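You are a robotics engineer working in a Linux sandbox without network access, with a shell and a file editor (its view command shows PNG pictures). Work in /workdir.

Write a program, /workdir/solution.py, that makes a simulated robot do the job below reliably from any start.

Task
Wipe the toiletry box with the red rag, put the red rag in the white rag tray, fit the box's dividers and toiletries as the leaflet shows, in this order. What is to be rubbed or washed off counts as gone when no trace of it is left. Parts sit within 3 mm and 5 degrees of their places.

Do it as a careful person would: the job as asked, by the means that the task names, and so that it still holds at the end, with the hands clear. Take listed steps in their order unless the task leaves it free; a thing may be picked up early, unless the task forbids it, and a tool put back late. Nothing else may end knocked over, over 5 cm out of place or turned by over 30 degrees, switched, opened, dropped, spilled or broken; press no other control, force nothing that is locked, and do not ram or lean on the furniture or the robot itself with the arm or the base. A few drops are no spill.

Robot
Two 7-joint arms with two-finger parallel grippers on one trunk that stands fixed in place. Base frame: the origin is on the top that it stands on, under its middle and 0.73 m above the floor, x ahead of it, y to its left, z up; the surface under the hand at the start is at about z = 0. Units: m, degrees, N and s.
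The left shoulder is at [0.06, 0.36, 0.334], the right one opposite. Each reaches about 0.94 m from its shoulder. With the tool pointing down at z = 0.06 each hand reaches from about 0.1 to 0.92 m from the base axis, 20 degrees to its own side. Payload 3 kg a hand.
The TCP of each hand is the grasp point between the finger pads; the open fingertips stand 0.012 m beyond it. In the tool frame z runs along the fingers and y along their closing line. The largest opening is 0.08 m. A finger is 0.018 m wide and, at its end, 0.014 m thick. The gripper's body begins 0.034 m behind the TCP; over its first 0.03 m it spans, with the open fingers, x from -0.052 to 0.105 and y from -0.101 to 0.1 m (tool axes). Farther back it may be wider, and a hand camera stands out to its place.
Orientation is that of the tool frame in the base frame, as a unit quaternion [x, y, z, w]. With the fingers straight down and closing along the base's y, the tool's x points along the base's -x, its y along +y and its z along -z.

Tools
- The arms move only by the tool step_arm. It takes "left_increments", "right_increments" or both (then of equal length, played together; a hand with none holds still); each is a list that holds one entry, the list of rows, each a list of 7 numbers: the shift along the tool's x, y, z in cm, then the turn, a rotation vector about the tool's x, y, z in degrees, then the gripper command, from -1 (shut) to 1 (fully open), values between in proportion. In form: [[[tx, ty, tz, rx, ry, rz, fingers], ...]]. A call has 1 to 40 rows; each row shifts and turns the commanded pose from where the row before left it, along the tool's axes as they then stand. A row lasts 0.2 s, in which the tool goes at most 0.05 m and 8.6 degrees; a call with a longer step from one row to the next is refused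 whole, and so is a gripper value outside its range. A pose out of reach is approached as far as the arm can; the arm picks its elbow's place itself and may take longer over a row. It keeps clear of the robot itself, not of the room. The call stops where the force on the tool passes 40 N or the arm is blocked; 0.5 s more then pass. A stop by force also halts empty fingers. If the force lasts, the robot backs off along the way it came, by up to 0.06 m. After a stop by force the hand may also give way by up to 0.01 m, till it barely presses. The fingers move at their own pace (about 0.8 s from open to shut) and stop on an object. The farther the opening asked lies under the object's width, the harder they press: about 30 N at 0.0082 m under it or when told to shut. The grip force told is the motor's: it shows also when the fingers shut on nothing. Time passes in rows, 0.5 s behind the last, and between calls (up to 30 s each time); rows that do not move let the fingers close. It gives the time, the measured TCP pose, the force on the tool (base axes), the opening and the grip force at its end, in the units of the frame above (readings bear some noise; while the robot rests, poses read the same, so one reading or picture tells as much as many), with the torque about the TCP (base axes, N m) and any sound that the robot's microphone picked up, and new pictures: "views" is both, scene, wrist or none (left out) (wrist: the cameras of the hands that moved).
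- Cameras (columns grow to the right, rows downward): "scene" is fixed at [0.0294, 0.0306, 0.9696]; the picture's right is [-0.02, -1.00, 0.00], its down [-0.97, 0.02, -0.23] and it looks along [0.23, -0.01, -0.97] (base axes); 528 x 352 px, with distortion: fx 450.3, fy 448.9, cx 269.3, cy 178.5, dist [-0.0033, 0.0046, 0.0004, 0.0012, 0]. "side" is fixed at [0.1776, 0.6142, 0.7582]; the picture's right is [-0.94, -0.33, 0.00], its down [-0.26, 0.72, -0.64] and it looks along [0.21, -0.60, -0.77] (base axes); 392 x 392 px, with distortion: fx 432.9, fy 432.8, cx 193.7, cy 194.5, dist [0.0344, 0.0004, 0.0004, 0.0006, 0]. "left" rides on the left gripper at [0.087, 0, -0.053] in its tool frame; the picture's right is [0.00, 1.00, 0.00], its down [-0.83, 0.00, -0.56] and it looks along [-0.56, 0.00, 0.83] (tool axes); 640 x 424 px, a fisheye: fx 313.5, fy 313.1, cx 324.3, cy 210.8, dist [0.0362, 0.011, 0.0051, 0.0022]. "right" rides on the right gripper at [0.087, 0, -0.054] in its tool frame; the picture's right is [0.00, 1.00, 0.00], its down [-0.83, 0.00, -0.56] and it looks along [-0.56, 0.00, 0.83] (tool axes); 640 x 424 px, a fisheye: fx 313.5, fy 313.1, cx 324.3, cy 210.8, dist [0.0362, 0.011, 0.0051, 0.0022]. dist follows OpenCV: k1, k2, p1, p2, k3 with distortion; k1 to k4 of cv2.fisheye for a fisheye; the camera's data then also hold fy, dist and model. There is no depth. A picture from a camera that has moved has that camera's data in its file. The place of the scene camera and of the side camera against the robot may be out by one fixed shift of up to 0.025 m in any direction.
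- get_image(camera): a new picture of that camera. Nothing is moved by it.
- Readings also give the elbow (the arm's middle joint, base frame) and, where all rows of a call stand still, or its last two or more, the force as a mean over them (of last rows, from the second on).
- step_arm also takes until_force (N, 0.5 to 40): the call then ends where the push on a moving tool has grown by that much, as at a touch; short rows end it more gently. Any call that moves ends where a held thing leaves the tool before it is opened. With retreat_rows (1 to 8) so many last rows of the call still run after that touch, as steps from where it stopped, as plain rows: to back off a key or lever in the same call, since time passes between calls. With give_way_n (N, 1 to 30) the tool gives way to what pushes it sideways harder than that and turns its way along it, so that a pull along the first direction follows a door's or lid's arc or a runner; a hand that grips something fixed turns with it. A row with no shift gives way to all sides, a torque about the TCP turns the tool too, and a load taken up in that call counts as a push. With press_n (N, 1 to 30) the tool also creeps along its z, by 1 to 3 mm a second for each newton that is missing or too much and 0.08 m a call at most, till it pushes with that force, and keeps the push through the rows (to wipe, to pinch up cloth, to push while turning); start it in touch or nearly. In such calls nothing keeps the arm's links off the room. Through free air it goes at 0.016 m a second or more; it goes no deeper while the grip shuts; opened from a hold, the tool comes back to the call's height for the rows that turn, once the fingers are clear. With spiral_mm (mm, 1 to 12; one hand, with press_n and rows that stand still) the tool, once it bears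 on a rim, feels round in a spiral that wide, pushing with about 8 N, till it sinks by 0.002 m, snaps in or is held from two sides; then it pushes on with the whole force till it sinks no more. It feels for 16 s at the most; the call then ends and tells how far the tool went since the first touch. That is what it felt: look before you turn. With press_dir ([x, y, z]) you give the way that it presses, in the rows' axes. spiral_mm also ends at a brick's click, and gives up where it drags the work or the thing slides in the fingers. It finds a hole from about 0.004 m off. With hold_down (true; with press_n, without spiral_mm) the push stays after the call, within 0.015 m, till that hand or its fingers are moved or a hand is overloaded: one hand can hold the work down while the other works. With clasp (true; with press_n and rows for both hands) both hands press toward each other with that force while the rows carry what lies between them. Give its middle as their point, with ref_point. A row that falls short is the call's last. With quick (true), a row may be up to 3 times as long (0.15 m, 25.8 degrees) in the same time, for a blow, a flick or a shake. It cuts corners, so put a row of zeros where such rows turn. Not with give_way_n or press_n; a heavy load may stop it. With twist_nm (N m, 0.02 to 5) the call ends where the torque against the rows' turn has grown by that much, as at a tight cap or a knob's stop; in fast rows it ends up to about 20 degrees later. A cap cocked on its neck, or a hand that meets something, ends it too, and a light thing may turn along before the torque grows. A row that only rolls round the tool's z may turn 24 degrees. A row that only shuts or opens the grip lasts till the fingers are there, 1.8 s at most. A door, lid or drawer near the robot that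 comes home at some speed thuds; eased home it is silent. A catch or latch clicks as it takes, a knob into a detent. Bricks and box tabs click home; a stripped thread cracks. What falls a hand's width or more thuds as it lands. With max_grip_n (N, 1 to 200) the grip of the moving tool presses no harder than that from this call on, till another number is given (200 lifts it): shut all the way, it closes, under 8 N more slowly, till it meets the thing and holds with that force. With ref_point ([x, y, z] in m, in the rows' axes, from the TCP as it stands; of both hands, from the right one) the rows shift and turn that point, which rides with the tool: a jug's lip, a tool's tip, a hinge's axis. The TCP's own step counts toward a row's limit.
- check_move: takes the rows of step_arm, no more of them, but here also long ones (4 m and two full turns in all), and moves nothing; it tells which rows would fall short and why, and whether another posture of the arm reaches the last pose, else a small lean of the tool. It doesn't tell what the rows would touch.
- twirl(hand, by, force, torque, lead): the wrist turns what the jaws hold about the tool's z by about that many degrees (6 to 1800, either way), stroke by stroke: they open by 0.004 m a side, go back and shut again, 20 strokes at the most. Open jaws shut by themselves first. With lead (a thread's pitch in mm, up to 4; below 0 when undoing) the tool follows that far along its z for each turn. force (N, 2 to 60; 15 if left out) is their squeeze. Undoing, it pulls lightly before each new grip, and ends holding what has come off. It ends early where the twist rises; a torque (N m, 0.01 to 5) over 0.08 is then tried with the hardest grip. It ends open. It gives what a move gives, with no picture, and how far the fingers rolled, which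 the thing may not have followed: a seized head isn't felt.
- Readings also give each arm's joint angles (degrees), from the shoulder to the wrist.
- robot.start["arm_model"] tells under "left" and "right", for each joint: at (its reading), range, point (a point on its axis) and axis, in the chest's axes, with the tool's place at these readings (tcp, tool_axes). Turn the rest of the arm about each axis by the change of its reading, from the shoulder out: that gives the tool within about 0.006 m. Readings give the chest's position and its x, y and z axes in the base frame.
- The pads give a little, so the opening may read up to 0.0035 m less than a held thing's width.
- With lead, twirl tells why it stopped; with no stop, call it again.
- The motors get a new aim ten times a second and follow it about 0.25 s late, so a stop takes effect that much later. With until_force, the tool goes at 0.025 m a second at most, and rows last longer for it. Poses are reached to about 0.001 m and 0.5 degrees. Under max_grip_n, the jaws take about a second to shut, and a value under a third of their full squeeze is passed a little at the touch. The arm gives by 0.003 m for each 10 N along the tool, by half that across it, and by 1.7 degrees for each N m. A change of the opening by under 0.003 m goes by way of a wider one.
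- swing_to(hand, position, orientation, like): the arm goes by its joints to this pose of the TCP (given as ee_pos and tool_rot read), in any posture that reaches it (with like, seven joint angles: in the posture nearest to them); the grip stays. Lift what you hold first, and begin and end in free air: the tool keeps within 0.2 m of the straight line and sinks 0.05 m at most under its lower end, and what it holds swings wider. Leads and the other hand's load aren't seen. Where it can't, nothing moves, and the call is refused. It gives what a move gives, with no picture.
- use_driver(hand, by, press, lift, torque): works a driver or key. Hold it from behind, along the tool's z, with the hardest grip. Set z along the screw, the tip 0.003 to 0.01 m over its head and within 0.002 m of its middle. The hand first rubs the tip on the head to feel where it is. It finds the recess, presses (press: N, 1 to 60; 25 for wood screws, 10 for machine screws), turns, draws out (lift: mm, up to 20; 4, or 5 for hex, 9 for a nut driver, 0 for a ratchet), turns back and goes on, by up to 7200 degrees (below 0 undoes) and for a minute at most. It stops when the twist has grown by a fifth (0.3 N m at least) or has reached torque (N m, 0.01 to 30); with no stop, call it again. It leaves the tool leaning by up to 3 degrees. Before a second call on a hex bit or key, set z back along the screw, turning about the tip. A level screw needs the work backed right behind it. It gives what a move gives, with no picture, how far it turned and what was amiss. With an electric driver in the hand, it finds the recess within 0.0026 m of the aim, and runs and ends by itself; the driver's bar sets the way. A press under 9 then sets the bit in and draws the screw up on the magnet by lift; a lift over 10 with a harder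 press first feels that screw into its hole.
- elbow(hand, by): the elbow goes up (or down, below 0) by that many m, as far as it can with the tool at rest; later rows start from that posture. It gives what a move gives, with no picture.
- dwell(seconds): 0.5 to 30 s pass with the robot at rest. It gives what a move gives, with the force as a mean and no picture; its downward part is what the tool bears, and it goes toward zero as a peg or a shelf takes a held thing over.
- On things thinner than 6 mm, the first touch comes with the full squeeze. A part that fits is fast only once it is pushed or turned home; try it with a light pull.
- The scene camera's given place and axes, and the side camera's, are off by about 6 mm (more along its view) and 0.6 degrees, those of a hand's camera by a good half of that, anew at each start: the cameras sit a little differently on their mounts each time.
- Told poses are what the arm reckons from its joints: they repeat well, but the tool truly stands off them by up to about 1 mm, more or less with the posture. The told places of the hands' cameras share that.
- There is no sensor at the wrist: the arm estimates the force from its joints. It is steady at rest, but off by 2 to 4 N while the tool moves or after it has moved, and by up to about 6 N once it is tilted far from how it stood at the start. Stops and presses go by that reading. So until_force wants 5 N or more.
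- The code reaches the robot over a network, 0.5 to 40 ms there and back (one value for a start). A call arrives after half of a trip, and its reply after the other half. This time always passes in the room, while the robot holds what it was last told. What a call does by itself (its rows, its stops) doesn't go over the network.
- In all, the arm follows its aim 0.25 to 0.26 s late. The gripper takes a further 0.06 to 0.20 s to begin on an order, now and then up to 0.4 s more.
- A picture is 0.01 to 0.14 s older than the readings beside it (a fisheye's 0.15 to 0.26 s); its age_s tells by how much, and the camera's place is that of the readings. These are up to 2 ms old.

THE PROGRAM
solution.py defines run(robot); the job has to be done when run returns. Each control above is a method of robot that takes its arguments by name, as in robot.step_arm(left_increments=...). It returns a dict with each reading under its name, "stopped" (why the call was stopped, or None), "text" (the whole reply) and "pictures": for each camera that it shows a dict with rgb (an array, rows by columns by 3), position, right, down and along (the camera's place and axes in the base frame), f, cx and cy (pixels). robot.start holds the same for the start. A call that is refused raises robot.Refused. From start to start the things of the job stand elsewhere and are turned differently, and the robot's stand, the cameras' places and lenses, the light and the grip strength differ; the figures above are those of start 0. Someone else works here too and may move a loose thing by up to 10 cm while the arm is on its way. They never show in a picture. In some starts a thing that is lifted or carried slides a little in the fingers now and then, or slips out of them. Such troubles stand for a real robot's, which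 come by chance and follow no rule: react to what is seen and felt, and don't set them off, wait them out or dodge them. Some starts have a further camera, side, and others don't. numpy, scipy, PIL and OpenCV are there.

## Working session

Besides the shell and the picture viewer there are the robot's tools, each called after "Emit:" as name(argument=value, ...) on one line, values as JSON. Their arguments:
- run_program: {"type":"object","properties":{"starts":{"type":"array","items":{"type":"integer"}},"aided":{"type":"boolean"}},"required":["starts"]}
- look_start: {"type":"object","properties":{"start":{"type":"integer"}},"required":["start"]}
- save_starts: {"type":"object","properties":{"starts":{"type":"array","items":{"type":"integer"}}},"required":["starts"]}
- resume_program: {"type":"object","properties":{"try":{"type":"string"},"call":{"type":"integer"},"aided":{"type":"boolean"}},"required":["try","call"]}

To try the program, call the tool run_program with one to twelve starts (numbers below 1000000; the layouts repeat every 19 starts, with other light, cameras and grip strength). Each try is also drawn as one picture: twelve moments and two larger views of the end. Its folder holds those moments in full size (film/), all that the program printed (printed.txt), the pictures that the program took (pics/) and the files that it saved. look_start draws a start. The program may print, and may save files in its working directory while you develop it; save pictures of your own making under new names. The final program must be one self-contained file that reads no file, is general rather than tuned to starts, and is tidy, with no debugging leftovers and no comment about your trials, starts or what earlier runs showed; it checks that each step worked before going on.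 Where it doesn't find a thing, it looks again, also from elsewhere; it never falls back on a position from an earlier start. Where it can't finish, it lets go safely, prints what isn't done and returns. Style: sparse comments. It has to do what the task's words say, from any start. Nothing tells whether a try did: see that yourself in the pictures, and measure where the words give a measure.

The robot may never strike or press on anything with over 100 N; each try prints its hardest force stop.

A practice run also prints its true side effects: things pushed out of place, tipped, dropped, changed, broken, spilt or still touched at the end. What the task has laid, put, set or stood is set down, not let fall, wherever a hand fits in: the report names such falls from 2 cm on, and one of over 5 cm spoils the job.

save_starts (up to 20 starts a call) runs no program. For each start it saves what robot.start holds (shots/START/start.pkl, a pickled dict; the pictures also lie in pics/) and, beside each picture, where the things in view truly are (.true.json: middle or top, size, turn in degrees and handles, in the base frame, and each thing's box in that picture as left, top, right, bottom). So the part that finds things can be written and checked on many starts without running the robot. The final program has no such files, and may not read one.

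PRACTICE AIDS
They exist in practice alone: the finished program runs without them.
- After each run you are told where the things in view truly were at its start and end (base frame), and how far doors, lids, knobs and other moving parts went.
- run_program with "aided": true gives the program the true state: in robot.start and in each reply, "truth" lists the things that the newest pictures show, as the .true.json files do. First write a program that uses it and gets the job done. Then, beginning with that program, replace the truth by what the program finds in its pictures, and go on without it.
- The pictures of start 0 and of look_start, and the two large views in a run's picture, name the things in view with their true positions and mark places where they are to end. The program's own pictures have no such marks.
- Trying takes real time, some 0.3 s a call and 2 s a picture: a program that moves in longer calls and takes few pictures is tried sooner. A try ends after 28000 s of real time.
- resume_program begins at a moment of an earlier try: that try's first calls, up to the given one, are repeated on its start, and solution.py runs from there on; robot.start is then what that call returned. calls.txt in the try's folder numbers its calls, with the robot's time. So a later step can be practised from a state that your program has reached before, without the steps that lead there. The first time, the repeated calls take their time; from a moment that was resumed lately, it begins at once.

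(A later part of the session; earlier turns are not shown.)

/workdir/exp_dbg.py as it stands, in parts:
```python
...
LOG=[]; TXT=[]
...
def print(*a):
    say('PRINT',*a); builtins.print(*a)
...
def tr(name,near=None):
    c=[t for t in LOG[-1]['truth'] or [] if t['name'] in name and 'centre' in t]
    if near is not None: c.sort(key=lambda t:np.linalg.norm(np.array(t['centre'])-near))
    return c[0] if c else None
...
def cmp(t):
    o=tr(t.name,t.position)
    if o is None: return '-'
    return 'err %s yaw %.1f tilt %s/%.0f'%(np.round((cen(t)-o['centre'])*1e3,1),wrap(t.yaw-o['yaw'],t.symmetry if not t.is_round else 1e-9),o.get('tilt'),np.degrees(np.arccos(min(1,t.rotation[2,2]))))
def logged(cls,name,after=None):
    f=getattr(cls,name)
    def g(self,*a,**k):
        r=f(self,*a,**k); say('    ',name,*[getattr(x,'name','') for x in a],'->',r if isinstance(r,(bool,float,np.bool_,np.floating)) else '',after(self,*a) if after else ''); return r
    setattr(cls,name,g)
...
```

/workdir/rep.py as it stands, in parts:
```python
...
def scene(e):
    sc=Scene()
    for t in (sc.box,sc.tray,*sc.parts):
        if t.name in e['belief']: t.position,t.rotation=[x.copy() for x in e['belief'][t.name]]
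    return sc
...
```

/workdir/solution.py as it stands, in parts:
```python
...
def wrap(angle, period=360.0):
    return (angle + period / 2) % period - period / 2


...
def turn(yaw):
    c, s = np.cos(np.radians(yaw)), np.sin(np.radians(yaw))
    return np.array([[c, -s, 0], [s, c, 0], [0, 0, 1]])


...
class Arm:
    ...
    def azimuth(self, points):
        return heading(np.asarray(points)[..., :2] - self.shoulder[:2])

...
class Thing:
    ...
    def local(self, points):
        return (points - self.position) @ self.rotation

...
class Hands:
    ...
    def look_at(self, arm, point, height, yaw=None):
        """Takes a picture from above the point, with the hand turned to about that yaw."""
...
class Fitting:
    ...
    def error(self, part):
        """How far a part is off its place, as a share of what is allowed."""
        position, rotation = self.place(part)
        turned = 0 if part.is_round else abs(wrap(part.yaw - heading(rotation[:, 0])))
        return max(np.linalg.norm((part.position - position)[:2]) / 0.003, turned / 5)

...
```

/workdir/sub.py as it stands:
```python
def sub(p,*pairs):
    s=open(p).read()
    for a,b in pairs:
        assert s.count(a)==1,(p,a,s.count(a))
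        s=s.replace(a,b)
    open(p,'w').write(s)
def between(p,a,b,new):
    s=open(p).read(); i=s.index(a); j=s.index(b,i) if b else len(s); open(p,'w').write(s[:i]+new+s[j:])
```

```bash
cd /workdir; cat src/h_hands.py src/i_watch.py src/j_wipe.py
```

```text
class Trouble(Exception):
    """A step went wrong in a way that another try may mend."""


def camera_at(point, yaw, pitch):
    pose = pose_at(point, yaw, pitch)
    return shifted(pose, -axes(pose) @ CAMERA)


def at_height(pose, z):
    return shifted(pose, Z * (z - pose[..., 2:3]))


class Hands:
    """Moves the arms clear of the scene, and looks at it."""
    PARK = {'left': pose_at([0.38, 0.5, 0.36], 10, 15), 'right': pose_at([0.34, -0.58, 0.36], -25, 15)}

    def __init__(self, robot):
        self.robot, self.scene = robot, Scene()
        self.left, self.right = self.arms = Arm(robot, 'left'), Arm(robot, 'right')
        self.active = None

    def other(self, arm):
        return self.left if arm is self.right else self.right

    def holder(self):
        return next((arm for arm in self.arms if arm.load), None)

    def snap(self, arm):
        shot = Shot(self.robot.get_image(camera=arm.side)['pictures'][arm.side], arm)
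        self.scene.clutter.carve(shot)
        return shot

    def rating(self, arm, poses, opening, skip=(), rise=0.09, least=0.003):
        """Above zero for poses that the arm can take and leave upward; more is better."""
        margin = np.minimum(arm.joints(poses)[1], arm.joints(shifted(poses, Z * rise))[1])
        margin[arm.was_refused(poses)] = -1
        gap = np.full(len(poses), -1.0)
        if (margin > 0).any():
            gap[margin > 0] = self.scene.clearance(poses[margin > 0], opening, skip)
        return np.where(gap > least, 4 * np.sqrt(1000 * gap.clip(0, 0.015)) + 2 * np.sqrt(margin.clip(0, 16)), -1000)

    def room(self, arm, poses):
        gap = self.scene.clearance(poses, max(arm.opening, arm.width), [arm.load])
        if arm.load is self.scene.rag:
            gap = np.minimum(gap, self.scene.gap(poses[:, None, :3] + Rag.HANGING).min(1))
        elif arm.load:
            points = (arm.load.world(arm.load.surface()) - arm.position) @ arm.rotation
            gap = np.minimum(gap, self.scene.gap(carried(poses, points) - Z * arm.load.SAG, [arm.load]).min(1))
        return gap

    def route(self, arm, goal, beyond):
        start = arm.pose
        need = min(0.016, *self.room(arm, shifted(np.array([start, goal]), Z * 0.4)) - 0.001)
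        slack = min(0, *arm.joints([start, goal])[1]) - 1
        hub = np.array([0.36, 0.02 * arm.sign])
        for detour in (False, True):
            refusals = 0
            for height in np.arange(min(start[2], goal[2]), 0.44, 0.02):
                a, b = at_height(start, max(height, start[2])), at_height(goal, max(height, goal[2]))
                across = [a, np.r_[hub, a[2:]], np.r_[hub, b[2:]], b] if detour else [a, b]
                if self.room(arm, np.vstack([a, between(across, 0.02, 10)])).min() < need:
                    continue
                if arm.joints(between([start, *across, goal], 0.03, 15))[1].min() < slack:
                    continue
                if arm.can_follow([*across, goal, shifted(goal, Z * beyond)]):
                    return [*across, goal]
                refusals += 1
                if refusals == 3:
                    break

    def reaches(self, arm, goal, above=0.0):
        """Goes up, across and down to so far above the goal, if there is a way to the goal itself."""
        if self.active not in (arm, None):
            self.park(self.active)
        self.active = arm
        goal = arm.unwound(goal)
        way = self.route(arm, shifted(goal, Z * above), -above)
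        if way:
            self.run(arm, *way, step=0.025 if arm.load else 0.04, rest=1)
            if np.linalg.norm(arm.position - way[-1][:3]) < 0.01:
                return True
        arm.refused.append(goal)
        return False

    def go(self, arm, goal):
        if not self.reaches(arm, goal):
            raise Trouble('no clear way for the arm')

    def run(self, arm, *way, **options):
        """Moves with the load in mind, and tells whether a touch ended the move."""
        load = arm.load if isinstance(arm.load, Thing) else None
        if load:
            position, rotation = (load.position - arm.position) @ arm.rotation, arm.rotation.T @ load.rotation
        stopped = arm.move(*way, **options)
        if load:
            load.position, load.rotation = arm.position + arm.rotation @ position, arm.rotation @ rotation
        self.check_load(arm)
        if stopped and 'until_force' not in options and 'press_n' not in options:
            raise Trouble(stopped)
        return bool(stopped)

    def check_load(self, arm):
        if arm.load and arm.width < (0.001 if arm.load is self.scene.rag else 0.0025):
            load, arm.load = arm.load, None
            raise Trouble(f'the {load.name} slipped out')

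    def lower(self, arm, pose, force=10):
        """Goes down to the pose until something resists, and tells how far above it that was."""
        for _ in range(3):
            height = arm.position[2]
            if not self.run(arm, pose, until_force=force) or arm.position[2] > height - 0.003:
                break
            if arm.position[2] < pose[2] + 0.004:
                break
        return arm.position[2] - pose[2]

    def back_off(self):
        """Takes the working hand straight up, with its load if it has one."""
        arm = self.active
        if arm and arm.position[2] < 0.19:
            if not arm.load and arm.opening < arm.width - 0.001:
                arm.set_fingers(arm.width + 0.014)
            with suppress(Trouble):
                self.run(arm, at_height(arm.pose, 0.2), step=0.015)

    def park(self, arm):
        self.go(arm, self.PARK[arm.side])
        if abs(arm.read('joint angles')[2]) > 25 and not arm.load:
            arm.lift_elbow()
        self.active = None

    def look_at(self, arm, point, height, yaw=None):
        """A picture from above the point, with the hand turned to about that yaw, if the arm gets there."""
        yaw = arm.angles[0] if yaw is None else yaw
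        poses, costs = [], []
        for pitch in (34, 22, 10):
            for turned in range(-180, 180, 15):
                for rise in (0, 0.05):
                    back = turn(yaw + turned) @ X * (height - point[2]) * np.tan(np.radians(34 - pitch)) * 0.6
                    poses.append(camera_at([*(point - back)[:2], height + rise], yaw + turned, pitch))
                    costs.append(0.12 * abs(turned) + 0.3 * (34 - pitch) + 60 * rise)
        poses = arm.unwound(poses)
        ratings = self.rating(arm, poses, 0.08, [arm.load], rise=0)
        ratings[self.room(arm, poses) < 0.02] = -1000
        for _ in range(6):
            ratings[arm.was_refused(poses)] = -1000
            k = np.argmax(ratings - costs)
            if ratings[k] > 0 and self.reaches(arm, poses[k]):
                return self.snap(arm)

    def view(self, arm, point, yaw=None):
        shot = self.look_at(arm, point, 0.3, yaw)
        if not shot and not self.other(arm).load:
            shot = self.look_at(self.other(arm), point, 0.3)
        return shot or self.look_at(arm, 0.75 * point + [0.08, 0, 0], 0.38) or self.snap(arm)



class Watch(Hands):
    """Keeps the scene up to date."""

    def get_ready(self):
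        for arm in self.arms:
            arm.move(at_height(arm.pose, 0.38))
        self.park(self.left)
        for attempt in range(4):
            shots = self.survey(attempt)
            for _, position, yaw in candidates(self.scene.box, shots, True, count=1):
                self.scene.box.put(position, yaw)
                if self.calibrate(shots):
                    return self.take_stock(shots)
        raise Failure('the toiletry box is not to be found')

    def survey(self, attempt=0):
        shots = []
        for arm, point in ((self.right, [0.36, -0.22, 0.45]), (self.right, [0.3, 0.02, 0.42]),
                           (self.left, [0.36, 0.36, 0.45])):
            away = [[0, 0, 0], [0.06, -0.08, -0.02], [0.03, 0.09, -0.02], [0.1, 0, 0]][attempt % 4]
            self.go(arm, camera_at(np.add(point, away), 0, CAMERA_PITCH))
            shots.append(self.snap(arm))
        return shots

    def calibrate(self, shots):
        box, views = self.scene.box, []
        for arm in self.arms:
            for side in (-1, 1):
                yaw = arm.azimuth(box.position) + 65 * side * arm.sign
                views.append(self.look_at(arm, box.position, 0.27, yaw) or self.view(arm, box.position))
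        agreement = calibrate(box, shots + views)
        shots += views
        self.scene.dust = np.mean([speckle(box, view) * view.sees(box.world(DUSTY_FLOOR)) for view in views], 0)
        return min(agreement[-4:]) > 0.55

    def take_stock(self, shots):
        scene = self.scene
        for thing in (scene.box, scene.tray, scene.rag, scene.long, *scene.shorts, *scene.toiletries):
            if not scene.locate(thing, shots):
                self.search(thing)

    def search(self, thing):
        for attempt in range(4):
            if self.scene.locate(thing, self.survey(attempt)):
                return
        raise Failure(f'the {thing.name} is not to be found')

    def find(self, arm, thing, yaw=None):
        """Looks where the thing was last seen, and farther if need be. Minds its neighbours too.

        Gives the picture, if the thing was found in it.
        """
        scene = self.scene
        shots = [self.view(arm, thing.position, yaw)]
        if not scene.locate(thing, shots, 0.15):
            return self.search(thing)
        for other in scene.solids(thing, scene.tray, *scene.fitted):
            if np.linalg.norm(other.position - thing.position) < 0.25 and scene.in_view(other, shots[0]):
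                scene.locate(other, shots, 0.15)
        return shots[0]

    def look_around(self, thing):
        """Views from several sides show how far unknown things near it really reach."""
        arm = max(self.arms, key=lambda a: -abs(np.linalg.norm(thing.position[:2] - a.shoulder[:2]) - 0.48))
        outward = Y * np.sign(thing.position[1])
        for offset in (0.05 * outward + 0.13 * X, 0.04 * outward, 0.05 * outward - 0.08 * X):
            self.look_at(arm, thing.position + offset, 0.33)


class Wiping:
    OPENING, PRESS, LEVEL = 0.064, 5.5, 0.023

    def __init__(self, watch, mover):
        self.watch, self.mover, self.scene = watch, mover, watch.scene

    def best(self, arm, poses, costs, opening, skip=(), rise=0.16):
        poses = arm.unwound(poses)
        ratings = self.watch.rating(arm, poses, opening, [self.scene.rag, *skip], rise) - costs
        return poses[ratings.argmax()], ratings.max()

    def pinch_pose(self, arm):
        rag = self.scene.rag
        merits = rag.depth - 0.6 * np.linalg.norm(rag.cells - rag.position, axis=1)
        for _ in range(8):
            point = rag.cells[merits.argmax()]
            poses = np.array([pose_at(point + Z * 0.023, yaw, pitch)
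                              for yaw in range(0, 360, 15) for pitch in (0, 12, 22, 32)])
            pose, rating = self.best(arm, poses, 0.15 * abs(poses[:, 4] - 12), self.OPENING)
            if rating > -500:
                break
            merits[np.linalg.norm(rag.cells - point, axis=1) < 0.013] = -1
        return pose, rating - 200 * np.linalg.norm(point - rag.position)

    def laying_pose(self, arm):
        tray = self.scene.tray
        poses = np.array([pose_at(tray.position + Z * 0.032, tray.yaw + yaw, pitch, roll) for yaw in range(0, 360, 15)
                          for pitch in (0, 15, 30) for roll in (0, -20, 20)])
        costs = 0.1 * poses[:, 4] + 0.15 * abs(poses[:, 5]) + 0.1 * abs(wrap(poses[:, 3] - tray.yaw, 180))
        return self.best(arm, poses, costs, 0.04)

    def strokes(self, arm, skip=()):
        """The rating and the poses of a round: twice to both ends of each lane, as far as there is room."""
        box, best = self.scene.box, (-1000, None)
        # How far out, and how much the outer end of the palm is raised.
        ends = (0.062, 0), (0.056, 0), (0.06, 10), (0.06, 20), (0.05, 0), (0.05, 20), (0.043, 0), (0.043, 20)
        for side, pitch, lanes in ((1, 10, (0, -0.02, 0.02)), (-1, 0, (0, -0.02, 0.012))):
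            def pose(x, y, roll=0):
                lift = 0.014 * abs(np.sin(np.radians(roll)))
                return pose_at(box.world([x, y, self.LEVEL + lift]), box.yaw - 90 * side, pitch, roll * side)

            rating = self.watch.rating(arm, arm.unwound([pose(0, 0)]), 0.004, [box, *skip], 0.14)[0]
            way = []
            for y in lanes:
                way.append(pose(0, y))
                for sign in (1, -1):
                    poses = arm.unwound([pose(sign * x, y, sign * roll) for x, roll in ends])
                    free = self.watch.rating(arm, poses, 0.004, [box, *skip], 0, 0.0025) > 0
                    rating -= free.argmax() if free.any() else 1000
                    x, roll = sign * np.array(ends[free.argmax()])
                    way += [pose(x, y, roll), pose(0.55 * x, y, 0.55 * roll), pose(x, y, roll), pose(0, y)]
            if rating > best[0]:
                best = rating, arm.unwound(way + way[:1])
        return best

    def choose_arm(self):
        def rating(arm, skip=()):
            return min(self.pinch_pose(arm)[1], self.laying_pose(arm)[1]) + self.strokes(arm, skip)[0]

        self.mover.clear_way(lambda skip: max(rating(arm, skip) for arm in self.watch.arms) > -500, self.scene.box)
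        return max(self.watch.arms, key=lambda arm: rating(arm) + 2 * arm.sign)

    def take_rag(self, arm):
        watch, rag = self.watch, self.scene.rag
        watch.find(arm, rag, self.pinch_pose(arm)[0][3])
        pose, rating = self.pinch_pose(arm)
        if rating < -500:
            raise Trouble('the rag is out of reach')
        arm.opening = self.OPENING
        watch.go(arm, at_height(pose, 0.045))
        watch.run(arm, at_height(arm.pose, 0.004), until_force=6)
        arm.opening = 0.0
        arm.rest(7, press_n=4, press_dir=arm.downward)
        watch.run(arm, at_height(arm.pose, 0.17), step=0.02, rest=1)
        if arm.width < 0.0012:
            raise Trouble('the fingers did not get the rag')
        arm.load = rag

    def rub(self, arm):
        watch = self.watch
        rating, way = self.strokes(arm)
        if rating < -500:
            raise Trouble('no room for wiping')
        watch.go(arm, at_height(way[0], 0.16))
        if watch.lower(arm, at_height(arm.pose, 0.04)) > 0.004:
            raise Trouble('the hand met something above the floor of the box')
        watch.run(arm, at_height(arm.pose, 0.014), until_force=6)
        for part in np.array_split(way, 4):
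            watch.run(arm, *shifted(part, Z * (arm.position[2] - self.LEVEL)), step=0.02, press_n=self.PRESS,
                      press_dir=arm.downward)
        watch.run(arm, at_height(arm.pose, 0.17), step=0.025)

    def dust_left(self, arm):
        """The most dust in any part of the floor, as a share of what was there at first."""
        box = self.scene.box
        for turned in (90, -90, 0):
            shot = self.watch.find(arm, box, box.yaw + turned)
            if shot and shot.sees(box.world(DUSTY_FLOOR)).all():
                before, now = (v.reshape(4, 38, 2, 38) for v in (self.scene.dust, speckle(box, shot)))
                return ((before * now).sum((1, 3)) / (before * before).sum((1, 3))).max()
        raise Trouble('the floor of the box cannot be seen')

    def wipe(self):
        watch = self.watch
        arm = watch.holder() or self.choose_arm()
        if not arm.load:
            self.take_rag(arm)
            watch.find(watch.other(arm), self.scene.box)
        # A round after the last one that shows dust takes off what is too faint to see.
        was_clean = False
        for _ in range(7):
            if was_clean and self.strokes(arm)[0] < -500:
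                return
            self.rub(arm)
            clean = self.dust_left(watch.other(arm)) < 0.2
            if clean and was_clean:
                return
            was_clean = clean
        raise Failure('dust is left in the box')

    def is_stowed(self, arm):
        scene = self.scene
        shot = self.watch.find(arm, scene.tray, scene.tray.yaw + 90)
        if not (shot and scene.locate(scene.rag, [shot])):
            self.watch.search(scene.rag)
        return (abs(scene.tray.local(scene.rag.cells)[:, :2]) < [Tray.L, Tray.W]).all(1).mean() > 0.98

    def stow(self):
        watch, scene = self.watch, self.scene
        arm = watch.holder()
        if not arm:
            arm = max(watch.arms, key=lambda a: min(self.pinch_pose(a)[1], self.laying_pose(a)[1]))
            self.take_rag(arm)
        watch.find(watch.other(arm), scene.tray)
        pose, rating = self.laying_pose(arm)
        if rating < -500:
            raise Trouble('the rag tray is out of reach')
        watch.go(arm, at_height(pose, 0.14))
        watch.lower(arm, at_height(pose, 0.03))
        arm.load = None
        arm.set_fingers(0.04)
        watch.run(arm, at_height(arm.pose, 0.15), step=0.02)
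        if not self.is_stowed(arm):
            raise Trouble('the rag is not wholly in its tray')
```

```bash
cd /workdir; cat src/k_move.py src/l_fit.py src/n_run.py
```

```text
def pose_for(arm, position, rotation):
    """The pose that brings the arm's load to that place."""
    change = rotation @ arm.load.rotation.T
    return arm.unwound(pose_from(position + change @ (arm.position - arm.load.position), change @ arm.rotation))


def moved_with(pose, before, after):
    """The pose that keeps to an upright thing as it goes from one position and yaw to another."""
    turned = after[1] - before[1]
    return pose_at(after[0] + turn(turned) @ (pose[:3] - before[0]), pose[3] + turned, *pose[4:])


Hold = namedtuple('Hold', 'arm grip pose')


class Mover:
    """Picks parts up and sets them down."""
    SPARE = 0.018

    def __init__(self, watch):
        self.watch, self.scene = watch, watch.scene
        self.grip = self.seat = None

    def plan(self, part, position, yaw, skip=()):
        """The best hold for taking the part to that place, if there is any."""
        turns, skip = np.arange(0, 360, part.symmetry), [part, *skip]
        best, choice = -500, None
        for arm in self.watch.arms:
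            for width, grips in groupby(part.grips(), lambda grip: grip.width):
                grips = list(grips)
                takes = arm.unwound([g.pose(part.position, part.yaw + k) for g in grips for k in turns])
                leaves = arm.unwound([g.pose(position + Z * part.drop, yaw + k) for g in grips for k in turns])
                take = self.watch.rating(arm, takes, width + self.SPARE, skip).reshape(len(grips), -1)
                leave = self.watch.rating(arm, leaves, width + 0.012, skip, least=0.001).reshape(len(grips), -1)
                total = take + (leave.max(1) + [g.merit for g in grips])[:, None] + 2 * (arm is self.watch.active)
                if total.max() > best:
                    best, choice = total.max(), Hold(arm, grips[total.argmax() // len(turns)], takes[total.argmax()])
        return choice

    def blockers(self, feasible, keep=None):
        loose = [t for t in self.scene.toiletries if t not in self.scene.fitted and t is not keep]
        return next((skip for n in (1, 2, 3) for skip in combinations(loose, n) if feasible(skip)), ())

    def clear_way(self, feasible, thing):
        """Makes room for work at the thing: by a closer look, or by setting toiletries aside."""
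        result = feasible(())
        if not result:
            self.watch.look_around(thing)
        for _ in range(4):
            result = result or feasible(())
            if result:
                return result
            loose = thing in self.scene.toiletries and thing not in self.scene.fitted
            if not any(self.set_aside(other) for other in [*self.blockers(feasible, thing), *[thing] * loose]):
                break
        raise Trouble(f'no room for the hand at the {thing.name}')

    def free_spots(self, thing):
        scene = self.scene
        spots = Grid([0.16, -0.3], [0.48, 0.4], 0.02).points.reshape(-1, 3)
        room = np.minimum(scene.gap(spots + Z * 0.03, [thing]), distance(spots, scene.rag.prisms()))
        slack = distance(spots, [prism(scene.box.position, scene.box.yaw, Box.L + 0.04, Box.W + 0.01, 1)], 1) - 0.06
        for other in scene.solids(thing, scene.box, scene.tray, *scene.fitted):
            apart = 0.15 if isinstance(other, Divider) else 0.1
            slack = np.minimum(slack, np.linalg.norm(spots - other.position, axis=1) - apart)
        for arm in self.watch.arms:
            slack = np.minimum(slack, np.linalg.norm(spots[:, :2] - arm.shoulder[:2], axis=1) - 0.3)
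        away = np.linalg.norm(spots - thing.position, axis=1)
        usable = (room > thing.width / 2 + 0.014) & (slack > -0.04) & (away > 0.04)
        return spots[usable][np.argsort((away - 10 * np.minimum(slack, 0.01))[usable])]

    def set_aside(self, thing):
        for spot in self.free_spots(thing)[:40:4]:
            if self.plan(thing, spot, thing.yaw):
                arm = self.pick(thing, lambda: (spot, thing.yaw))
                self.set_down(arm, pose_for(arm, *self.carry(arm, spot, thing.yaw, 0.04)))
                return True
        return False

    def pick(self, part, target):
        """Takes up a part that stands upright, with a hold that suits the place where it is to go."""
        seen_by = None
        for _ in range(10):
            hold = self.clear_way(lambda skip: self.plan(part, *target(), skip), part)
            before = part.position, part.yaw
            if seen_by is not hold.arm:
                self.watch.find(hold.arm, part, hold.pose[3])
                seen_by = hold.arm
            elif self.hover(part, hold):
                if self.scene.confirm(part, [self.watch.snap(hold.arm)]):
                    yaw = before[1] + (0 if part.is_round else wrap(part.yaw - before[1], part.symmetry))
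                    self.grasp(part, hold._replace(pose=moved_with(hold.pose, before, (part.position, yaw))))
                    self.watch.run(hold.arm, shifted(hold.arm.pose, Z * 0.025), step=0.008)
                    return hold.arm
                seen_by = None
        raise Trouble(f'the hand does not get to the {part.name}')

    def hover(self, part, hold):
        hold.arm.opening = hold.grip.width + self.SPARE
        return self.watch.reaches(hold.arm, hold.pose, part.top + 0.03 - hold.pose[2])

    def grasp(self, part, hold):
        watch, (arm, grip, pose) = self.watch, hold
        watch.run(arm, shifted(pose, Z * 0.03), step=0.02)
        if watch.run(arm, pose, until_force=12):
            raise Trouble(f'the hand met something at the {part.name}')
        arm.settle(pose)
        arm.set_fingers(0)
        if not -0.0045 < arm.width - grip.width < 0.002:
            raise Trouble(f'the fingers did not get the {part.name}')
        across = arm.rotation[:, 1]
        part.position = part.position - across * (across @ (part.position - arm.position))
        if grip.width == part.width and not part.is_round:
            part.put(part.position, part.yaw + wrap(heading(across) - 90 - part.yaw, part.symmetry))
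        arm.load, self.grip, part.foot = part, grip, 0.0
        self.scene.fitted.pop(part, None)
        if isinstance(part, Divider):
            self.seat = Seat(part, watch.snap(arm))

    def carry(self, arm, position, yaw, above):
        """Brings the load above its place, and gives the way that it is to be turned there."""
        part = arm.load
        rotations = [turn(yaw + k) for k in range(0, 360, part.symmetry)]
        poses = np.array([pose_for(arm, position + Z * part.drop, rotation) for rotation in rotations])
        ratings = self.watch.rating(arm, poses, arm.width + 0.014, [part], least=-0.002)
        ratings -= 0.02 * abs(poses[:, 3] - arm.angles[0])
        for k in np.argsort(-ratings)[:6]:
            if ratings[k] > -500 and self.watch.reaches(arm, poses[k], above):
                return position, rotations[k]
        self.put_away(arm)
        raise Trouble(f'no way to carry the {part.name} with this hold')

    def set_down(self, arm, pose):
        """Lowers a toiletry until it stands, and lets it go."""
        watch, part = self.watch, arm.load
        level = (part.position + pose[:3] - arm.position)[2]
        if arm.position[2] > pose[2] + 0.008 and watch.lower(arm, shifted(pose, Z * 0.005), 8) > 0.03:
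            raise Trouble(f'the {part.name} met something on its way down')
        if arm.position[2] < pose[2] + 0.0065:
            arm.settle(shifted(pose, Z * 0.004), 0.0005)
            watch.run(arm, shifted(pose, -Z * 0.003), step=0.002, until_force=6)
        part.put([*(part.position + pose[:3] - arm.position)[:2], level], part.yaw)
        self.let_go(arm)

    def let_go(self, arm):
        part, arm.load = arm.load, None
        arm.set_fingers(arm.width + 0.014)
        self.watch.run(arm, at_height(arm.pose, part.top + 0.03), step=0.02)

    def room_on_table(self, arm):
        """Poses that stand the load on the table where it can be taken up again, the best first."""
        scene, part = self.scene, arm.load
        spots = Grid([0.12, -0.45], [0.55, 0.45], 0.02).points.reshape(-1, 3)
        half = np.array(part.blocks[0][1]) * [1, 1, 0] + [0.012, 0, 0]
        outline = shell(Z * 0.005 - half, Z * 0.005 + half, 0.02)
        places = []
        for yaw in range(0, 360, 15):
            points = spots[:, None] + outline @ turn(yaw).T
            room = np.minimum(scene.gap(points, [part], table=False), distance(points, scene.rag.prisms())).min(1)
            places += [(spot, yaw, gap) for spot, gap in zip(spots, room) if gap > 0.015]
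        poses = np.array([pose_for(arm, spot, turn(yaw)) for spot, yaw, _ in places]).reshape(-1, 6)
        ratings = self.watch.rating(arm, poses, arm.width + 0.02, [part], least=0.006)
        ratings += [300 * gap - 25 * np.linalg.norm(spot - part.position) for spot, _, gap in places]
        return poses[[k for k in np.argsort(-ratings)[:60:6] if ratings[k] > -500]]

    def put_away(self, arm):
        """Stands the load on the table. A divider that hangs askew is levelled there in a loose grip."""
        watch, part = self.watch, arm.load
        watch.back_off()
        pose = next((pose for pose in self.room_on_table(arm) if watch.reaches(arm, pose, 0.08)), None)
        if pose is None:
            raise Trouble(f'no room to put the {part.name} down')
        if not isinstance(part, Divider):
            return self.set_down(arm, pose)
        spot = (part.position + pose[:3] - arm.position) * [1, 1, 0]
        watch.lower(arm, shifted(pose, Z * 0.004), 6)
        arm.move(at_height(pose, 0.022), step=0.003, until_force=14, max_grip_n=6)
        arm.rest(1, max_grip_n=200)
        part.put(spot, part.yaw)
        self.let_go(arm)


class Fitting:
    # From the leaflet: each part's place and turn in the box's frame.
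    SLOTS = [([Box.SLOT_X, 0, Box.FLOOR], 90), ([-Box.SLOT_X, 0, Box.FLOOR], 90), ([0, 0, Box.FLOOR], 0)]
    CELLS = [([0, -0.033, Box.FLOOR], 0), ([0.0702, 0.033, Box.FLOOR], 0), ([-0.0702, 0.033, Box.FLOOR], 0)]

    def __init__(self, watch, mover):
        self.watch, self.mover, self.scene = watch, mover, watch.scene
        self.places = dict(zip(self.scene.parts, self.SLOTS + self.CELLS))

    def target(self, part):
        position, yaw = self.places[part]
        return self.scene.box.world(position), self.scene.box.yaw + yaw

    def place(self, part):
        """The part's place, turned the way nearest to how the part stands."""
        box, (position, yaw) = self.scene.box, self.places[part]
        now = part.yaw - box.yaw
        return box.world(position), box.rotation @ turn(now + wrap(yaw - now, part.symmetry) * (not part.is_round))

    def sight(self, arm, error):
        """Measures the box from close by, and checks that a held divider has kept its seat."""
        part, shot = arm.load, self.watch.snap(arm)
        if isinstance(part, Divider) and not self.mover.seat.update(shot):
            self.mover.put_away(arm)
            raise Trouble(f'the {part.name} slid in the fingers')
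        return self.scene.confirm(self.scene.box, [shot], 0.5, error)

    def bring(self, arm):
        """Takes the load to just above its place."""
        watch, part, box = self.watch, arm.load, self.scene.box
        for _ in range(4):
            self.mover.carry(arm, *self.target(part), 0.15 - part.drop)
            if self.sight(arm, 0.006):
                aside = -0.003 * box.rotation[:, 1] * isinstance(part, Divider)
                if watch.lower(arm, shifted(pose_for(arm, *self.place(part)), Z * 0.085 + aside)) > 0.004:
                    raise Trouble(f'the {part.name} met something on its way down')
                if self.sight(arm, 0.0015):
                    return
            watch.find(arm, box)
        raise Trouble('the box is not where it was')

    def feel_in(self, arm, sweep):
        """Sweeps the lower end of the tilted divider into its slot, and then the other end.

        The sweeps go by position: a steady push on one end would turn the divider in the fingers.
        """
        watch, part = self.watch, arm.load
        position, rotation = self.place(part)
        # At the tall wall there is no room for a lower end, which leans outward.
        upper_end = self.scene.box.rotation[:, 1] if part.is_short else arm.position - part.position
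        sign = -np.sign(rotation[:, 0] @ upper_end) or 1

        def pose(*millimetres):
            along, first_up, second_up, first_aside, second_aside = np.array([*millimetres, 0, 0][:5]) / 1000
            slope = sign * np.array([first_aside - second_aside, second_up - first_up]) / (2 * part.reach)
            shift = [sign * along, (first_aside + second_aside) / 2, Box.RIM - Box.FLOOR + (first_up + second_up) / 2]
            return pose_for(arm, position + rotation @ shift, rotation @ Rotation.from_euler('zy', slope).as_matrix())

        def search(start, end, shares):
            wave = sweep * np.sin(np.arange(1, 37) * np.pi / 6) * np.minimum(1, np.arange(35, -1, -1) / 8)
            watch.run(arm, *[pose(*p, *np.multiply(shares, w)) for p, w in zip(np.linspace(start, end, 36), wave)])

        watch.run(arm, pose(2 * part.is_short, 6, 14), step=0.01)
        watch.run(arm, pose(-1.5, 3, 11), step=0.002)
        search([-1.5, 2, 10], [-1.5, -4.5, 4], [1, 0])
        along = -1 if part.is_short else 1.2
        if not part.is_short:
            search([-1.5, -4.5, 4], [along, -5.5, 3], [0.7, 0])
        search([along, -5.5, 2], [1.5 * along, -7, -5], [0, 1])
        watch.run(arm, pose(along, -11, -11), step=0.002)
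        self.sight(arm, 0.0015)
        return pose(along, *[1000 * (part.drop - part.height)] * 2)

    def slide_down(self, arm, goal):
        """Slides the divider down its slots, and rocks it where it sticks."""
        for _ in range(3):
            if self.watch.lower(arm, goal, 12) < 0.008:
                return True
            self.sight(arm, 0.0015)
            k = np.arange(1, 25)[:, None]
            waves = np.sin(k * [0.55, 1.15, 0, 0, 0.8, 0]) * np.minimum(1, (24 - k) / 4)
            self.watch.run(arm, *at_height(goal + waves * [0.0012, 0.0012, 0, 0, 1.2, 0], arm.position[2]),
                           press_n=7, press_dir=arm.downward)
        return False

    def push_home(self, arm, part):
        """Presses on the divider with the shut fingers, and tells how far it then stands above the rim."""
        below_tcp = -(finger_points(0) @ arm.rotation.T)[:, 2].min()
        flush = pose_at(self.target(part)[0] + Z * (part.height + below_tcp), *arm.angles)
        arm.set_fingers(0)
        self.watch.run(arm, shifted(flush, Z * (0.012 + part.drop)), step=0.01)
        for force in (10, 20):
            self.watch.run(arm, shifted(flush, -Z * 0.008), step=0.002, until_force=force)
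            proud = arm.position[2] - flush[2]
            if proud < 0.0015:
                break
        self.watch.run(arm, shifted(flush, Z * 0.035), step=0.02)
        return proud

    def insert(self, arm):
        part = arm.load
        self.bring(arm)
        part.tries += 1
        if not self.slide_down(arm, self.feel_in(arm, min(1.5 + part.tries, 4.5))):
            self.mover.put_away(arm)
            raise Trouble(f'the {part.name} did not go into its slots')
        part.put(self.target(part)[0] + Z * part.drop, part.yaw)
        self.mover.let_go(arm)
        proud = self.push_home(arm, part)
        position, part.rotation = self.place(part)
        part.position = position + Z * max(proud, 0)
        if proud > 0.002:
            raise Trouble(f'the {part.name} is not home')
        self.note_fitted(part)

    def note_fitted(self, part):
        box = self.scene.box
        self.scene.fitted[part] = box.local(part.position), box.rotation.T @ part.rotation

    def error(self, part):
        """How far a part is off its place, as a share of what is allowed."""
        position, rotation = self.place(part)
        turned = abs(wrap(part.yaw - heading(rotation[:, 0])))
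        return max(np.linalg.norm((part.position - position)[:2]) / 0.003, turned / 5)

    def inspect(self, arm, part):
        """Measures a toiletry against the box from two sides."""
        scene, shots = self.scene, []
        for _ in range(2):
            shots.append(self.watch.view(arm, part.position, arm.angles[0] + 90 * len(shots) * arm.sign))
            if not scene.locate(scene.box, shots, 0.15):
                self.watch.search(scene.box)
                shots = []
        if not (shots and scene.locate(part, shots, 0.03)):
            self.watch.find(arm, part)
        if self.error(part) > 5:
            scene.fitted.pop(part, None)
            raise Trouble(f'the {part.name} does not stand in its cell')
        self.note_fitted(part)

    def adjust(self, part, hold=None):
        """Shifts a toiletry by what it is off, where possible with the very hold that set it down."""
        watch, mover = self.watch, self.mover
        for tries in range(6):
            self.inspect(hold.arm if hold else watch.active or watch.left, part)
            if self.error(part) < 0.5 + 0.07 * tries:
                return
            if not hold or np.linalg.norm((hold.pose[:3] - part.position)[:2]) > 0.01:
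                hold = mover.clear_way(lambda skip: mover.plan(part, *self.target(part), skip), part)
            position, rotation = self.place(part)
            yaw = part.yaw + wrap(heading(rotation[:, 0]) - part.yaw)
            goal = moved_with(hold.pose, (part.position, part.yaw), ([*position[:2], part.position[2]], yaw))
            if not (mover.hover(part, hold) and self.scene.confirm(part, [watch.snap(hold.arm)])):
                hold = None
                continue
            mover.grasp(part, hold)
            watch.run(hold.arm, shifted(hold.pose, Z * 0.004), shifted(goal, Z * 0.004), step=0.002)
            mover.set_down(hold.arm, goal)
            self.note_fitted(part)
            hold = hold._replace(pose=goal)
        raise Trouble(f'the {part.name} is not quite in its place')

    def fit(self, part):
        if part in self.scene.fitted:
            return self.adjust(part)
        arm = self.watch.holder()
        if arm and arm.load is not part:
            self.mover.put_away(arm)
        arm = self.watch.holder() or self.mover.pick(part, lambda: self.target(part))
        if isinstance(part, Divider):
            return self.insert(arm)
        self.bring(arm)
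        pose = pose_for(arm, *self.place(part))
        self.mover.set_down(arm, pose)
        self.note_fitted(part)
        self.adjust(part, Hold(arm, self.mover.grip, pose))


class Job:
    def __init__(self, robot):
        self.watch = Watch(robot)
        self.scene, self.mover = self.watch.scene, Mover(self.watch)
        self.wiping, self.fitting = Wiping(self.watch, self.mover), Fitting(self.watch, self.mover)
        self.steps = [('look the table over', self.watch.get_ready), ('wipe the box', self.wiping.wipe),
                      ('put the rag in its tray', self.wiping.stow),
                      *((f'fit the {part.name}', partial(self.fitting.fit, part)) for part in self.scene.parts),
                      *((f'check the {part.name}', partial(self.fitting.fit, part)) for part in self.scene.toiletries[:2])]

    def attempt(self, step):
        for _ in range(6):
            try:
                return step()
            except Trouble as trouble:
                print(f'Trying again: {trouble}')
                self.watch.back_off()
        raise Failure('too many tries')

    def do(self):
        while self.steps:
            self.attempt(self.steps[0][1])
            del self.steps[0]
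            for arm in self.watch.arms:
                arm.refused.clear()

    def withdraw(self):
        self.watch.back_off()
        if self.watch.active:
            self.watch.park(self.watch.active)


def run(robot):
    job = Job(robot)
    try:
        job.do()
    except (Failure, robot.Refused) as reason:
        print(f'Stopped: {reason}. Not done:', '; '.join(name for name, _ in job.steps))
    job.withdraw()
```

```bash
cd /workdir; cat exp_dbg.py exp_a.py off.py off2.py replay.py showlog.py sub.py
```

```text
import pickle, time, traceback, builtins
np.set_printoptions(suppress=True,linewidth=200,precision=2)
LOG=[]; TXT=[]
def say(*a):
    TXT.append(' '.join(str(x) for x in a))
def print(*a):
    say('PRINT',*a); builtins.print(*a)
def snap(self,arm):
    import sys
    r=self.robot.get_image(camera=arm.side); pic=r['pictures'][arm.side]
    f=sys._getframe(1); tag=f.f_code.co_name+'<'+f.f_back.f_code.co_name
    sc=self.scene
    LOG.append(dict(name=len(LOG),tag=tag,side=arm.side,pic=pic,truth=r.get('truth'),pose=arm.pose,pos=arm.position,rot=arm.rotation,width=arm.width,mount=arm.mount.copy(),clock=arm.state['clock'],
        load=arm.load.name if arm.load else None,belief={t.name:(t.position.copy(),t.rotation.copy()) for t in sc.solids()}))
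    say('t%.0f'%arm.state['clock'],'snap',len(LOG)-1,tag,arm.side,np.round(arm.pose[:3]*1e3,1),np.round(arm.pose[3:],1),'w%.1f'%(arm.width*1e3),
        'HELD '+arm.load.name+' '+cmp(arm.load) if isinstance(arm.load,Thing) else '')
    shot=Shot(pic,arm); self.scene.clutter.carve(shot); return shot
Hands.snap=snap
_play=Arm.play
def play(self,rows,**o):
    s=_play(self,rows,**o)
    snd=[l[:120] for l in self.state['text'].split('\n') if 'sound' in l or 'heard' in l or 'microph' in l]
    if s or o or snd: say('t%.0f'%self.state['clock'],'  play',self.side,len(rows),{k:v for k,v in o.items() if k!='press_dir'},np.round(self.position*1e3,1),'F',self.read('force'),'w%.1f'%(self.width*1e3),(s or '')[:90],*snd)
    return s
Arm.play=play
def can_follow(self,way):
    poses = between([self.pose, *way], 0.12, 30.0)
    try: reply = self.robot.check_move(**{f'{self.side}_increments': [self.rows(poses)]})
    except self.robot.Refused as e:
        say('   check refused',e); return False
    if f'{self.side} hand would fall short' in reply['text']:
        say('   check',self.side,self.pose.round(2),way[-1].round(2),reply['text'][:260]); return False
    return True
Arm.can_follow=can_follow
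def tr(name,near=None):
    c=[t for t in LOG[-1]['truth'] or [] if t['name'] in name and 'centre' in t]
    if near is not None: c.sort(key=lambda t:np.linalg.norm(np.array(t['centre'])-near))
    return c[0] if c else None
def cen(t): return t.world(Z*t.blocks[-1][1][2]/2 if not isinstance(t,Box) else Z*.04)
def cmp(t):
    o=tr(t.name,t.position)
    if o is None: return '-'
    return 'err %s yaw %.1f tilt %s/%.0f'%(np.round((cen(t)-o['centre'])*1e3,1),wrap(t.yaw-o['yaw'],t.symmetry if not t.is_round else 1e-9),o.get('tilt'),np.degrees(np.arccos(min(1,t.rotation[2,2]))))
def logged(cls,name,after=None):
    f=getattr(cls,name)
    def g(self,*a,**k):
        r=f(self,*a,**k); say('    ',name,*[getattr(x,'name','') for x in a],'->',r if isinstance(r,(bool,float,np.bool_,np.floating)) else '',after(self,*a) if after else ''); return r
    setattr(cls,name,g)
logged(Scene,'confirm',lambda s,t,*a:cmp(t)); logged(Scene,'locate',lambda s,t,*a:cmp(t) if isinstance(t,Thing) and t.position is not None and t is not s.tray else '')
logged(Wiping,'dust_left'); logged(Wiping,'is_stowed'); logged(Fitting,'push_home'); logged(Fitting,'slide_down'); logged(Mover,'stand_on_table'); logged(Mover,'set_aside'); logged(Watch,'look_around')
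def off_place(self,arm):
    p=[t for t in self.scene.toiletries if t in self.scene.fitted][-1]; o=tr(p.name); b=tr('toiletry box'); pos=self.scene.box.local(p.position)-self.places[p][0]
    return '%s seen off %s'%(p.name,(pos*1e3).round(1))+(' true off %s'%(((np.array(o['centre'])-b['centre'])@turn(b['yaw'])-self.places[p][0])[:2]*1e3).round(1) if o and b else '')
logged(Fitting,'stand',off_place)
_fit=Fitting.fit
def fit_(self,part):
    say('=====',part.name); return _fit(self,part)
Fitting.fit=fit_
_run=run
def run(robot):
    try: _run(robot)
    except Exception as e:
        say(traceback.format_exc()); builtins.print(repr(e))
    pickle.dump(LOG,open('log.pkl','wb')); open('trace.txt','w').write('\n'.join(TXT)+'\n')
def has_slid(self,arm,shot):
    t=arm.load; o=tr(t.name,t.position)
    return o is not None and (np.linalg.norm(cen(t)-o['centre'])>.0045 or abs(o['tilt']-np.degrees(np.arccos(min(1,t.rotation[2,2]))))>2.6)
Mover.has_slid=has_slid
_check=Hands.check_load
def check_load(self,arm):
    load=arm.load
    try: _check(self,arm)
    except Trouble as e:
        if load is self.scene.rag: raise
        builtins.print(e,'t%.0f'%arm.state['clock'],np.round(arm.position*1e3)); say('FELL',load.name)
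        where=arm.position*[1,1,0]; load.position=None
        arm.opening=0.08; arm.move(at_height(arm.pose,0.25))
        for k in (0,90,-90):
            try: self.look_at(arm,where,0.3,arm.azimuth(where)+k)
            except Trouble: pass
        self.survey()
        raise Failure('fell')
Hands.check_load=check_load
# offline: scene from the logs, planner checks
import os,sys; os.system('cat src/*.py > t_sol.py')
from data import *
import t_sol as S, time
from t_sol import *
np.set_printoptions(suppress=True,linewidth=220,precision=3)
class FR:
    class Refused(Exception): pass
    def __init__(s,k): s.start=pickle.load(open(f'shots/{k}/start.pkl','rb'))
def build(s,log):
    w=Watch(FR(s)); sh,arms=shots(log,S); sc=w.scene
    use=[sh[k] for k in 's0 s1 s2 box0 box1 lbox0 lbox1'.split()]
    for x in use: sc.clutter.carve(x)
    sc.box.put(*candidates(sc.box,use[:3],True,count=1)[0][1:]); calibrate(sc.box,use)
    ok=[sc.locate(t,use) for t in (sc.box,sc.tray,sc.rag,sc.long,*sc.shorts,*sc.toiletries)]
    return w,ok
def cmap(sc):
    h=(sc.clutter.shape()*np.arange(1,30)).max(2).astype(float)
    im=cv2.applyColorMap(np.uint8(h*8.5),cv2.COLORMAP_JET); im[h==0]=0
    im=cv2.resize(im,None,fx=3,fy=3,interpolation=cv2.INTER_NEAREST)
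    for t in sc.solids():
        for p in t.world(t.surface()):
            i,j=((p[:2]-[-.1,-.75])/.01*3+1).astype(int); im[i,j]=255
    for p in sc.rag.cells[::5]:
        i,j=((p[:2]-[-.1,-.75])/.01*3+1).astype(int); im[i,j]=(255,0,255)
    return im[::-1,::-1]
if __name__=='__main__':
    from dbg import sheet
    ims=[];W={}
    for s,log in logs():
        t=time.time(); w,ok=build(s,log); print(s,all(ok) or ok,round(time.time()-t,1)); ims.append(cmap(w.scene)); W[s]=w.scene
    pickle.dump(W,open('v/scenes.pkl','wb')); sheet(ims,3)
from off import *
W=pickle.load(open('v/scenes.pkl','rb'))
only=[int(a) for a in sys.argv[1:]]
for s,sc in W.items():
    if only and s not in only: continue
    t0=time.time()
    w=Watch(FR(s)); w.scene=sc; m=Mover(w); wi=Wiping(w,m); f=Fitting(w,m); out=[]; w.look_around=lambda t:out.append('LOOK')
    def aside(th):
        for spot in m.free_spots(th)[:40:4]:
            if m.plan(th,spot,th.yaw):
                out.append('ASIDE %s->%s'%(th.name[:4],spot[:2].round(2))); th.put(spot,th.yaw); return True
        out.append('NOSPOT '+th.name[:4]); return False
    m.set_aside=aside
    try:
        a=wi.choose_arm(); out.append('wipe %s %s'%(a.side[0],[(int(wi.pinch_pose(a)[1]),int(wi.laying_pose(a)[1]),int(wi.strokes(a)[0])) for a in w.arms]))
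    except Trouble as e: out.append('WIPE FAIL %s'%[(int(wi.pinch_pose(a)[1]),int(wi.laying_pose(a)[1]),int(wi.strokes(a)[0]),int(wi.strokes(a,sc.toiletries)[0])) for a in w.arms])
    sc.rag.cells=sc.rag.cells-sc.rag.position+sc.tray.position
    for p in sc.parts:
        try:
            m.clear_way(lambda skip:m.plan(p,*f.target(p),skip),p)
            a,g,pose=m.plan(p,*f.target(p))
            out.append('%s:%s p%d h%.0f g%.0f'%(p.name[:3],a.side[0],pose[4],1e3*(pose[2]-p.position[2]),1e3*sc.clearance(pose[None],g.width+.018,[p])[0]))
        except Trouble: out.append('FAIL '+p.name)
        p.put(*f.target(p)); sc.fitted[p]=(np.array(f.places[p][0]),turn(f.places[p][1]))
    print(s,round(time.time()-t0),' | '.join(out),flush=True)
# scene from a run's first pictures
from off import *
from t2 import tru
import glob
def load(run): return pickle.load(open(f'runs/{run}/log.pkl','rb'))
def shot_of(w,e):
    a=w.left if e['side']=='left' else w.right
    a.state=dict(a.state); a.state[a.side+'_ee_pos']=e['pos']; a.state[a.side+'_tool_rot']=Rotation.from_matrix(e['rot']).as_quat(); a.state[a.side+'_gripper_width']=e['width']
    a.angles=e['pose'][3:].copy(); a.mount=e['mount'].copy(); return Shot(e['pic'],a)
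def stock(run,n=7):
    log=load(run); w=Watch(FR(0)); sc=w.scene; use=[shot_of(w,e) for e in log[:n]]
    for x in use: sc.clutter.carve(x)
    sc.box.put(*candidates(sc.box,use[:3],True,count=1)[0][1:]); calibrate(sc.box,use[:7])
    ok=[sc.locate(t,use[:7]) for t in (sc.box,sc.tray,sc.rag,sc.long,*sc.shorts,*sc.toiletries)]
    return w,log,ok
import sys,pickle,cv2,numpy as np
log=pickle.load(open(sys.argv[1]+'/log.pkl','rb')); sc=float(sys.argv[2]) if len(sys.argv)>2 else .66
if len(sys.argv)>3: log=[log[int(i)] for i in sys.argv[3:]]
cols=max(1,int(1.99/sc+.01)); ims=[]
for e in log:
    im=cv2.resize(e['pic']['rgb'][:,:,::-1],None,fx=sc,fy=sc,interpolation=cv2.INTER_AREA if sc<1 else cv2.INTER_CUBIC); cv2.putText(im,str(e['name']),(4,14),0,.5,(0,255,255),1); ims.append(im)
while len(ims)%cols: ims.append(ims[0]*0)
cv2.imwrite('v/m.png',np.vstack([np.hstack(ims[i:i+cols]) for i in range(0,len(ims),cols)]))
def sub(p,*pairs):
    s=open(p).read()
    for a,b in pairs:
        assert s.count(a)==1,(p,a,s.count(a))
        s=s.replace(a,b)
    open(p,'w').write(s)
def between(p,a,b,new):
    s=open(p).read(); i=s.index(a); j=s.index(b,i) if b else len(s); open(p,'w').write(s[:i]+new+s[j:])
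```

```bash
cd /workdir; python3 - <<'E'
from sub import *
between('exp_dbg.py',"logged(Wiping,'dust_left')","_fit=Fitting.fit",'''logged(Wiping,'dust_left'); logged(Wiping,'is_stowed'); logged(Fitting,'push_home'); logged(Fitting,'slide_down'); logged(Mover,'put_away'); logged(Mover,'set_aside'); logged(Watch,'look_around')
logged(Seat,'update',lambda s,shot:cmp(s.part)+' off %s'%((s.part.local(shot.tcp)-s.tcp)*1e3).round(1))
def off_place(self,arm,p):
    o=tr(p.name); b=tr('toiletry box'); pos=self.scene.box.local(p.position)-self.places[p][0]
    return 'seen off %s e%.2f'%((pos*1e3).round(1),self.error(p))+(' true off %s yaw %.1f'%(((np.array(o['centre'])-b['centre'])@turn(b['yaw'])-self.places[p][0])[:2]*1e3,wrap(o['yaw']-b['yaw'],90)) if o and b else '')
logged(Fitting,'inspect',off_place)
''')
sub('exp_dbg.py',("    pickle.dump(LOG","    builtins.print('clock %.0f, %d pictures'%(max(e['clock'] for e in LOG),len(LOG)))\n    pickle.dump(LOG"))
between('exp_a.py','def has_slid','_check=','')
sub('exp_a.py',("""            try: self.look_at(arm,where,0.3,arm.azimuth(where)+k)
            except Trouble: pass
""","""            self.look_at(arm,where,0.3,arm.azimuth(where)+k)
"""))
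E
cat src/*.py exp_dbg.py exp_a.py > solution.py; python3 -c "import solution"; time python3 off.py
```

```text
1 True 9.4
2 True 8.9
3 True 9.2
4 True 9.4
5 True 8.8
6 True 9.2
8 True 9.2
9 True 8.9
10 True 8.8
11 True 9.3
13 True 9.0
14 True 9.9
16 True 9.0
17 True 8.9
18 True 9.2
real	2m18.022s
user	2m23.016s
sys	0m1.081s
```

```bash
cd /workdir; (python3 off2.py 1 2 3 4 5 6 8 > /tmp/a.txt 2>&1 &  python3 off2.py 9 10 11 13 14 16 17 18 > /tmp/b.txt 2>&1; wait); cat /tmp/a.txt /tmp/b.txt
```

```text
1 7 wipe r [(8, 15, 14), (14, 18, 19)] | fir:l p10 h29 g4 | sec:l p10 h29 g4 | lon:l p10 h38 g13 | bal:r p44 h64 g25 | lot:r p10 h78 g33 | ton:l p44 h88 g12
2 12 wipe r [(18, 20, 16), (20, 22, 23)] | fir:r p10 h29 g4 | sec:l p10 h29 g4 | lon:l p0 h33 g8 | LOOK | NOSPOT balm | FAIL balm pot | lot:l p32 h78 g7 | ton:l p44 h88 g40
3 9 wipe r [(17, 21, 4), (19, 23, 15)] | fir:l p20 h33 g4 | sec:l p20 h33 g5 | LOOK | FAIL long divider | bal:l p10 h64 g22 | lot:l p10 h78 g4 | ton:l p44 h88 g30
4 7 wipe r [(18, 19, -1000), (21, 17, 23)] | fir:l p10 h29 g4 | sec:r p10 h29 g4 | lon:r p10 h38 g13 | bal:r p0 h64 g40 | lot:r p32 h78 g19 | ton:l p44 h88 g8
5 7 wipe l [(18, 21, 23), (20, 18, 23)] | fir:l p10 h29 g4 | sec:l p10 h29 g4 | lon:l p0 h33 g9 | bal:l p-10 h64 g17 | lot:r p10 h78 g20 | ton:l p44 h88 g40
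6 10 wipe r [(19, 21, -1000), (22, 16, 21)] | fir:r p0 h42 g5 | sec:r p0 h42 g5 | lon:r p10 h38 g12 | bal:l p32 h64 g21 | lot:r p10 h78 g40 | LOOK | NOSPOT tone | FAIL toner bottle
8 13 wipe r [(18, 21, 21), (20, 23, 23)] | fir:l p0 h42 g5 | sec:l p0 h42 g5 | lon:l p0 h33 g9 | LOOK | NOSPOT balm | FAIL balm pot | lot:l p32 h78 g11 | ton:l p44 h88 g21
9 7 wipe r [(17, 21, 11), (20, 18, 23)] | fir:r p10 h29 g4 | sec:r p10 h29 g4 | lon:l p0 h33 g9 | bal:r p10 h64 g16 | lot:l p10 h78 g22 | ton:r p44 h88 g30
10 7 wipe r [(11, 21, 18), (19, 18, 23)] | fir:l p10 h29 g4 | sec:r p10 h29 g4 | lon:r p0 h33 g9 | bal:l p20 h64 g31 | lot:r p10 h78 g40 | ton:l p44 h88 g7
11 7 wipe r [(11, 21, 20), (17, 23, 22)] | fir:l p10 h29 g4 | sec:l p10 h29 g4 | lon:l p0 h33 g9 | bal:r p10 h64 g23 | lot:l p44 h78 g20 | ton:r p32 h120 g15
13 7 wipe r [(19, 20, -1000), (21, 21, 20)] | fir:r p10 h33 g4 | sec:r p10 h33 g7 | lon:l p0 h33 g8 | bal:l p-10 h64 g19 | lot:l p-20 h78 g12 | ton:r p44 h88 g38
14 7 wipe l [(18, 18, 21), (19, 21, 19)] | fir:l p10 h29 g4 | sec:l p10 h29 g4 | lon:l p0 h33 g9 | bal:l p-10 h64 g17 | lot:l p32 h78 g19 | ton:l p44 h88 g25
16 13 wipe l [(12, 20, 19), (13, 23, 21)] | fir:r p20 h33 g3 | sec:r p10 h29 g4 | lon:l p0 h33 g10 | LOOK | NOSPOT balm | FAIL balm pot | lot:r p10 h78 g30 | ton:l p44 h88 g18
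17 7 wipe r [(12, 19, -1000), (16, 18, 23)] | fir:r p20 h33 g4 | sec:r p10 h29 g3 | lon:l p10 h38 g12 | bal:r p10 h64 g29 | lot:l p10 h78 g29 | ton:l p44 h88 g19
18 8 wipe l [(18, 21, 22), (20, 18, 23)] | fir:l p10 h29 g4 | sec:l p10 h29 g4 | lon:l p0 h33 g9 | bal:l p10 h64 g37 | lot:l p0 h78 g18 | ton:l p44 h88 g29
```

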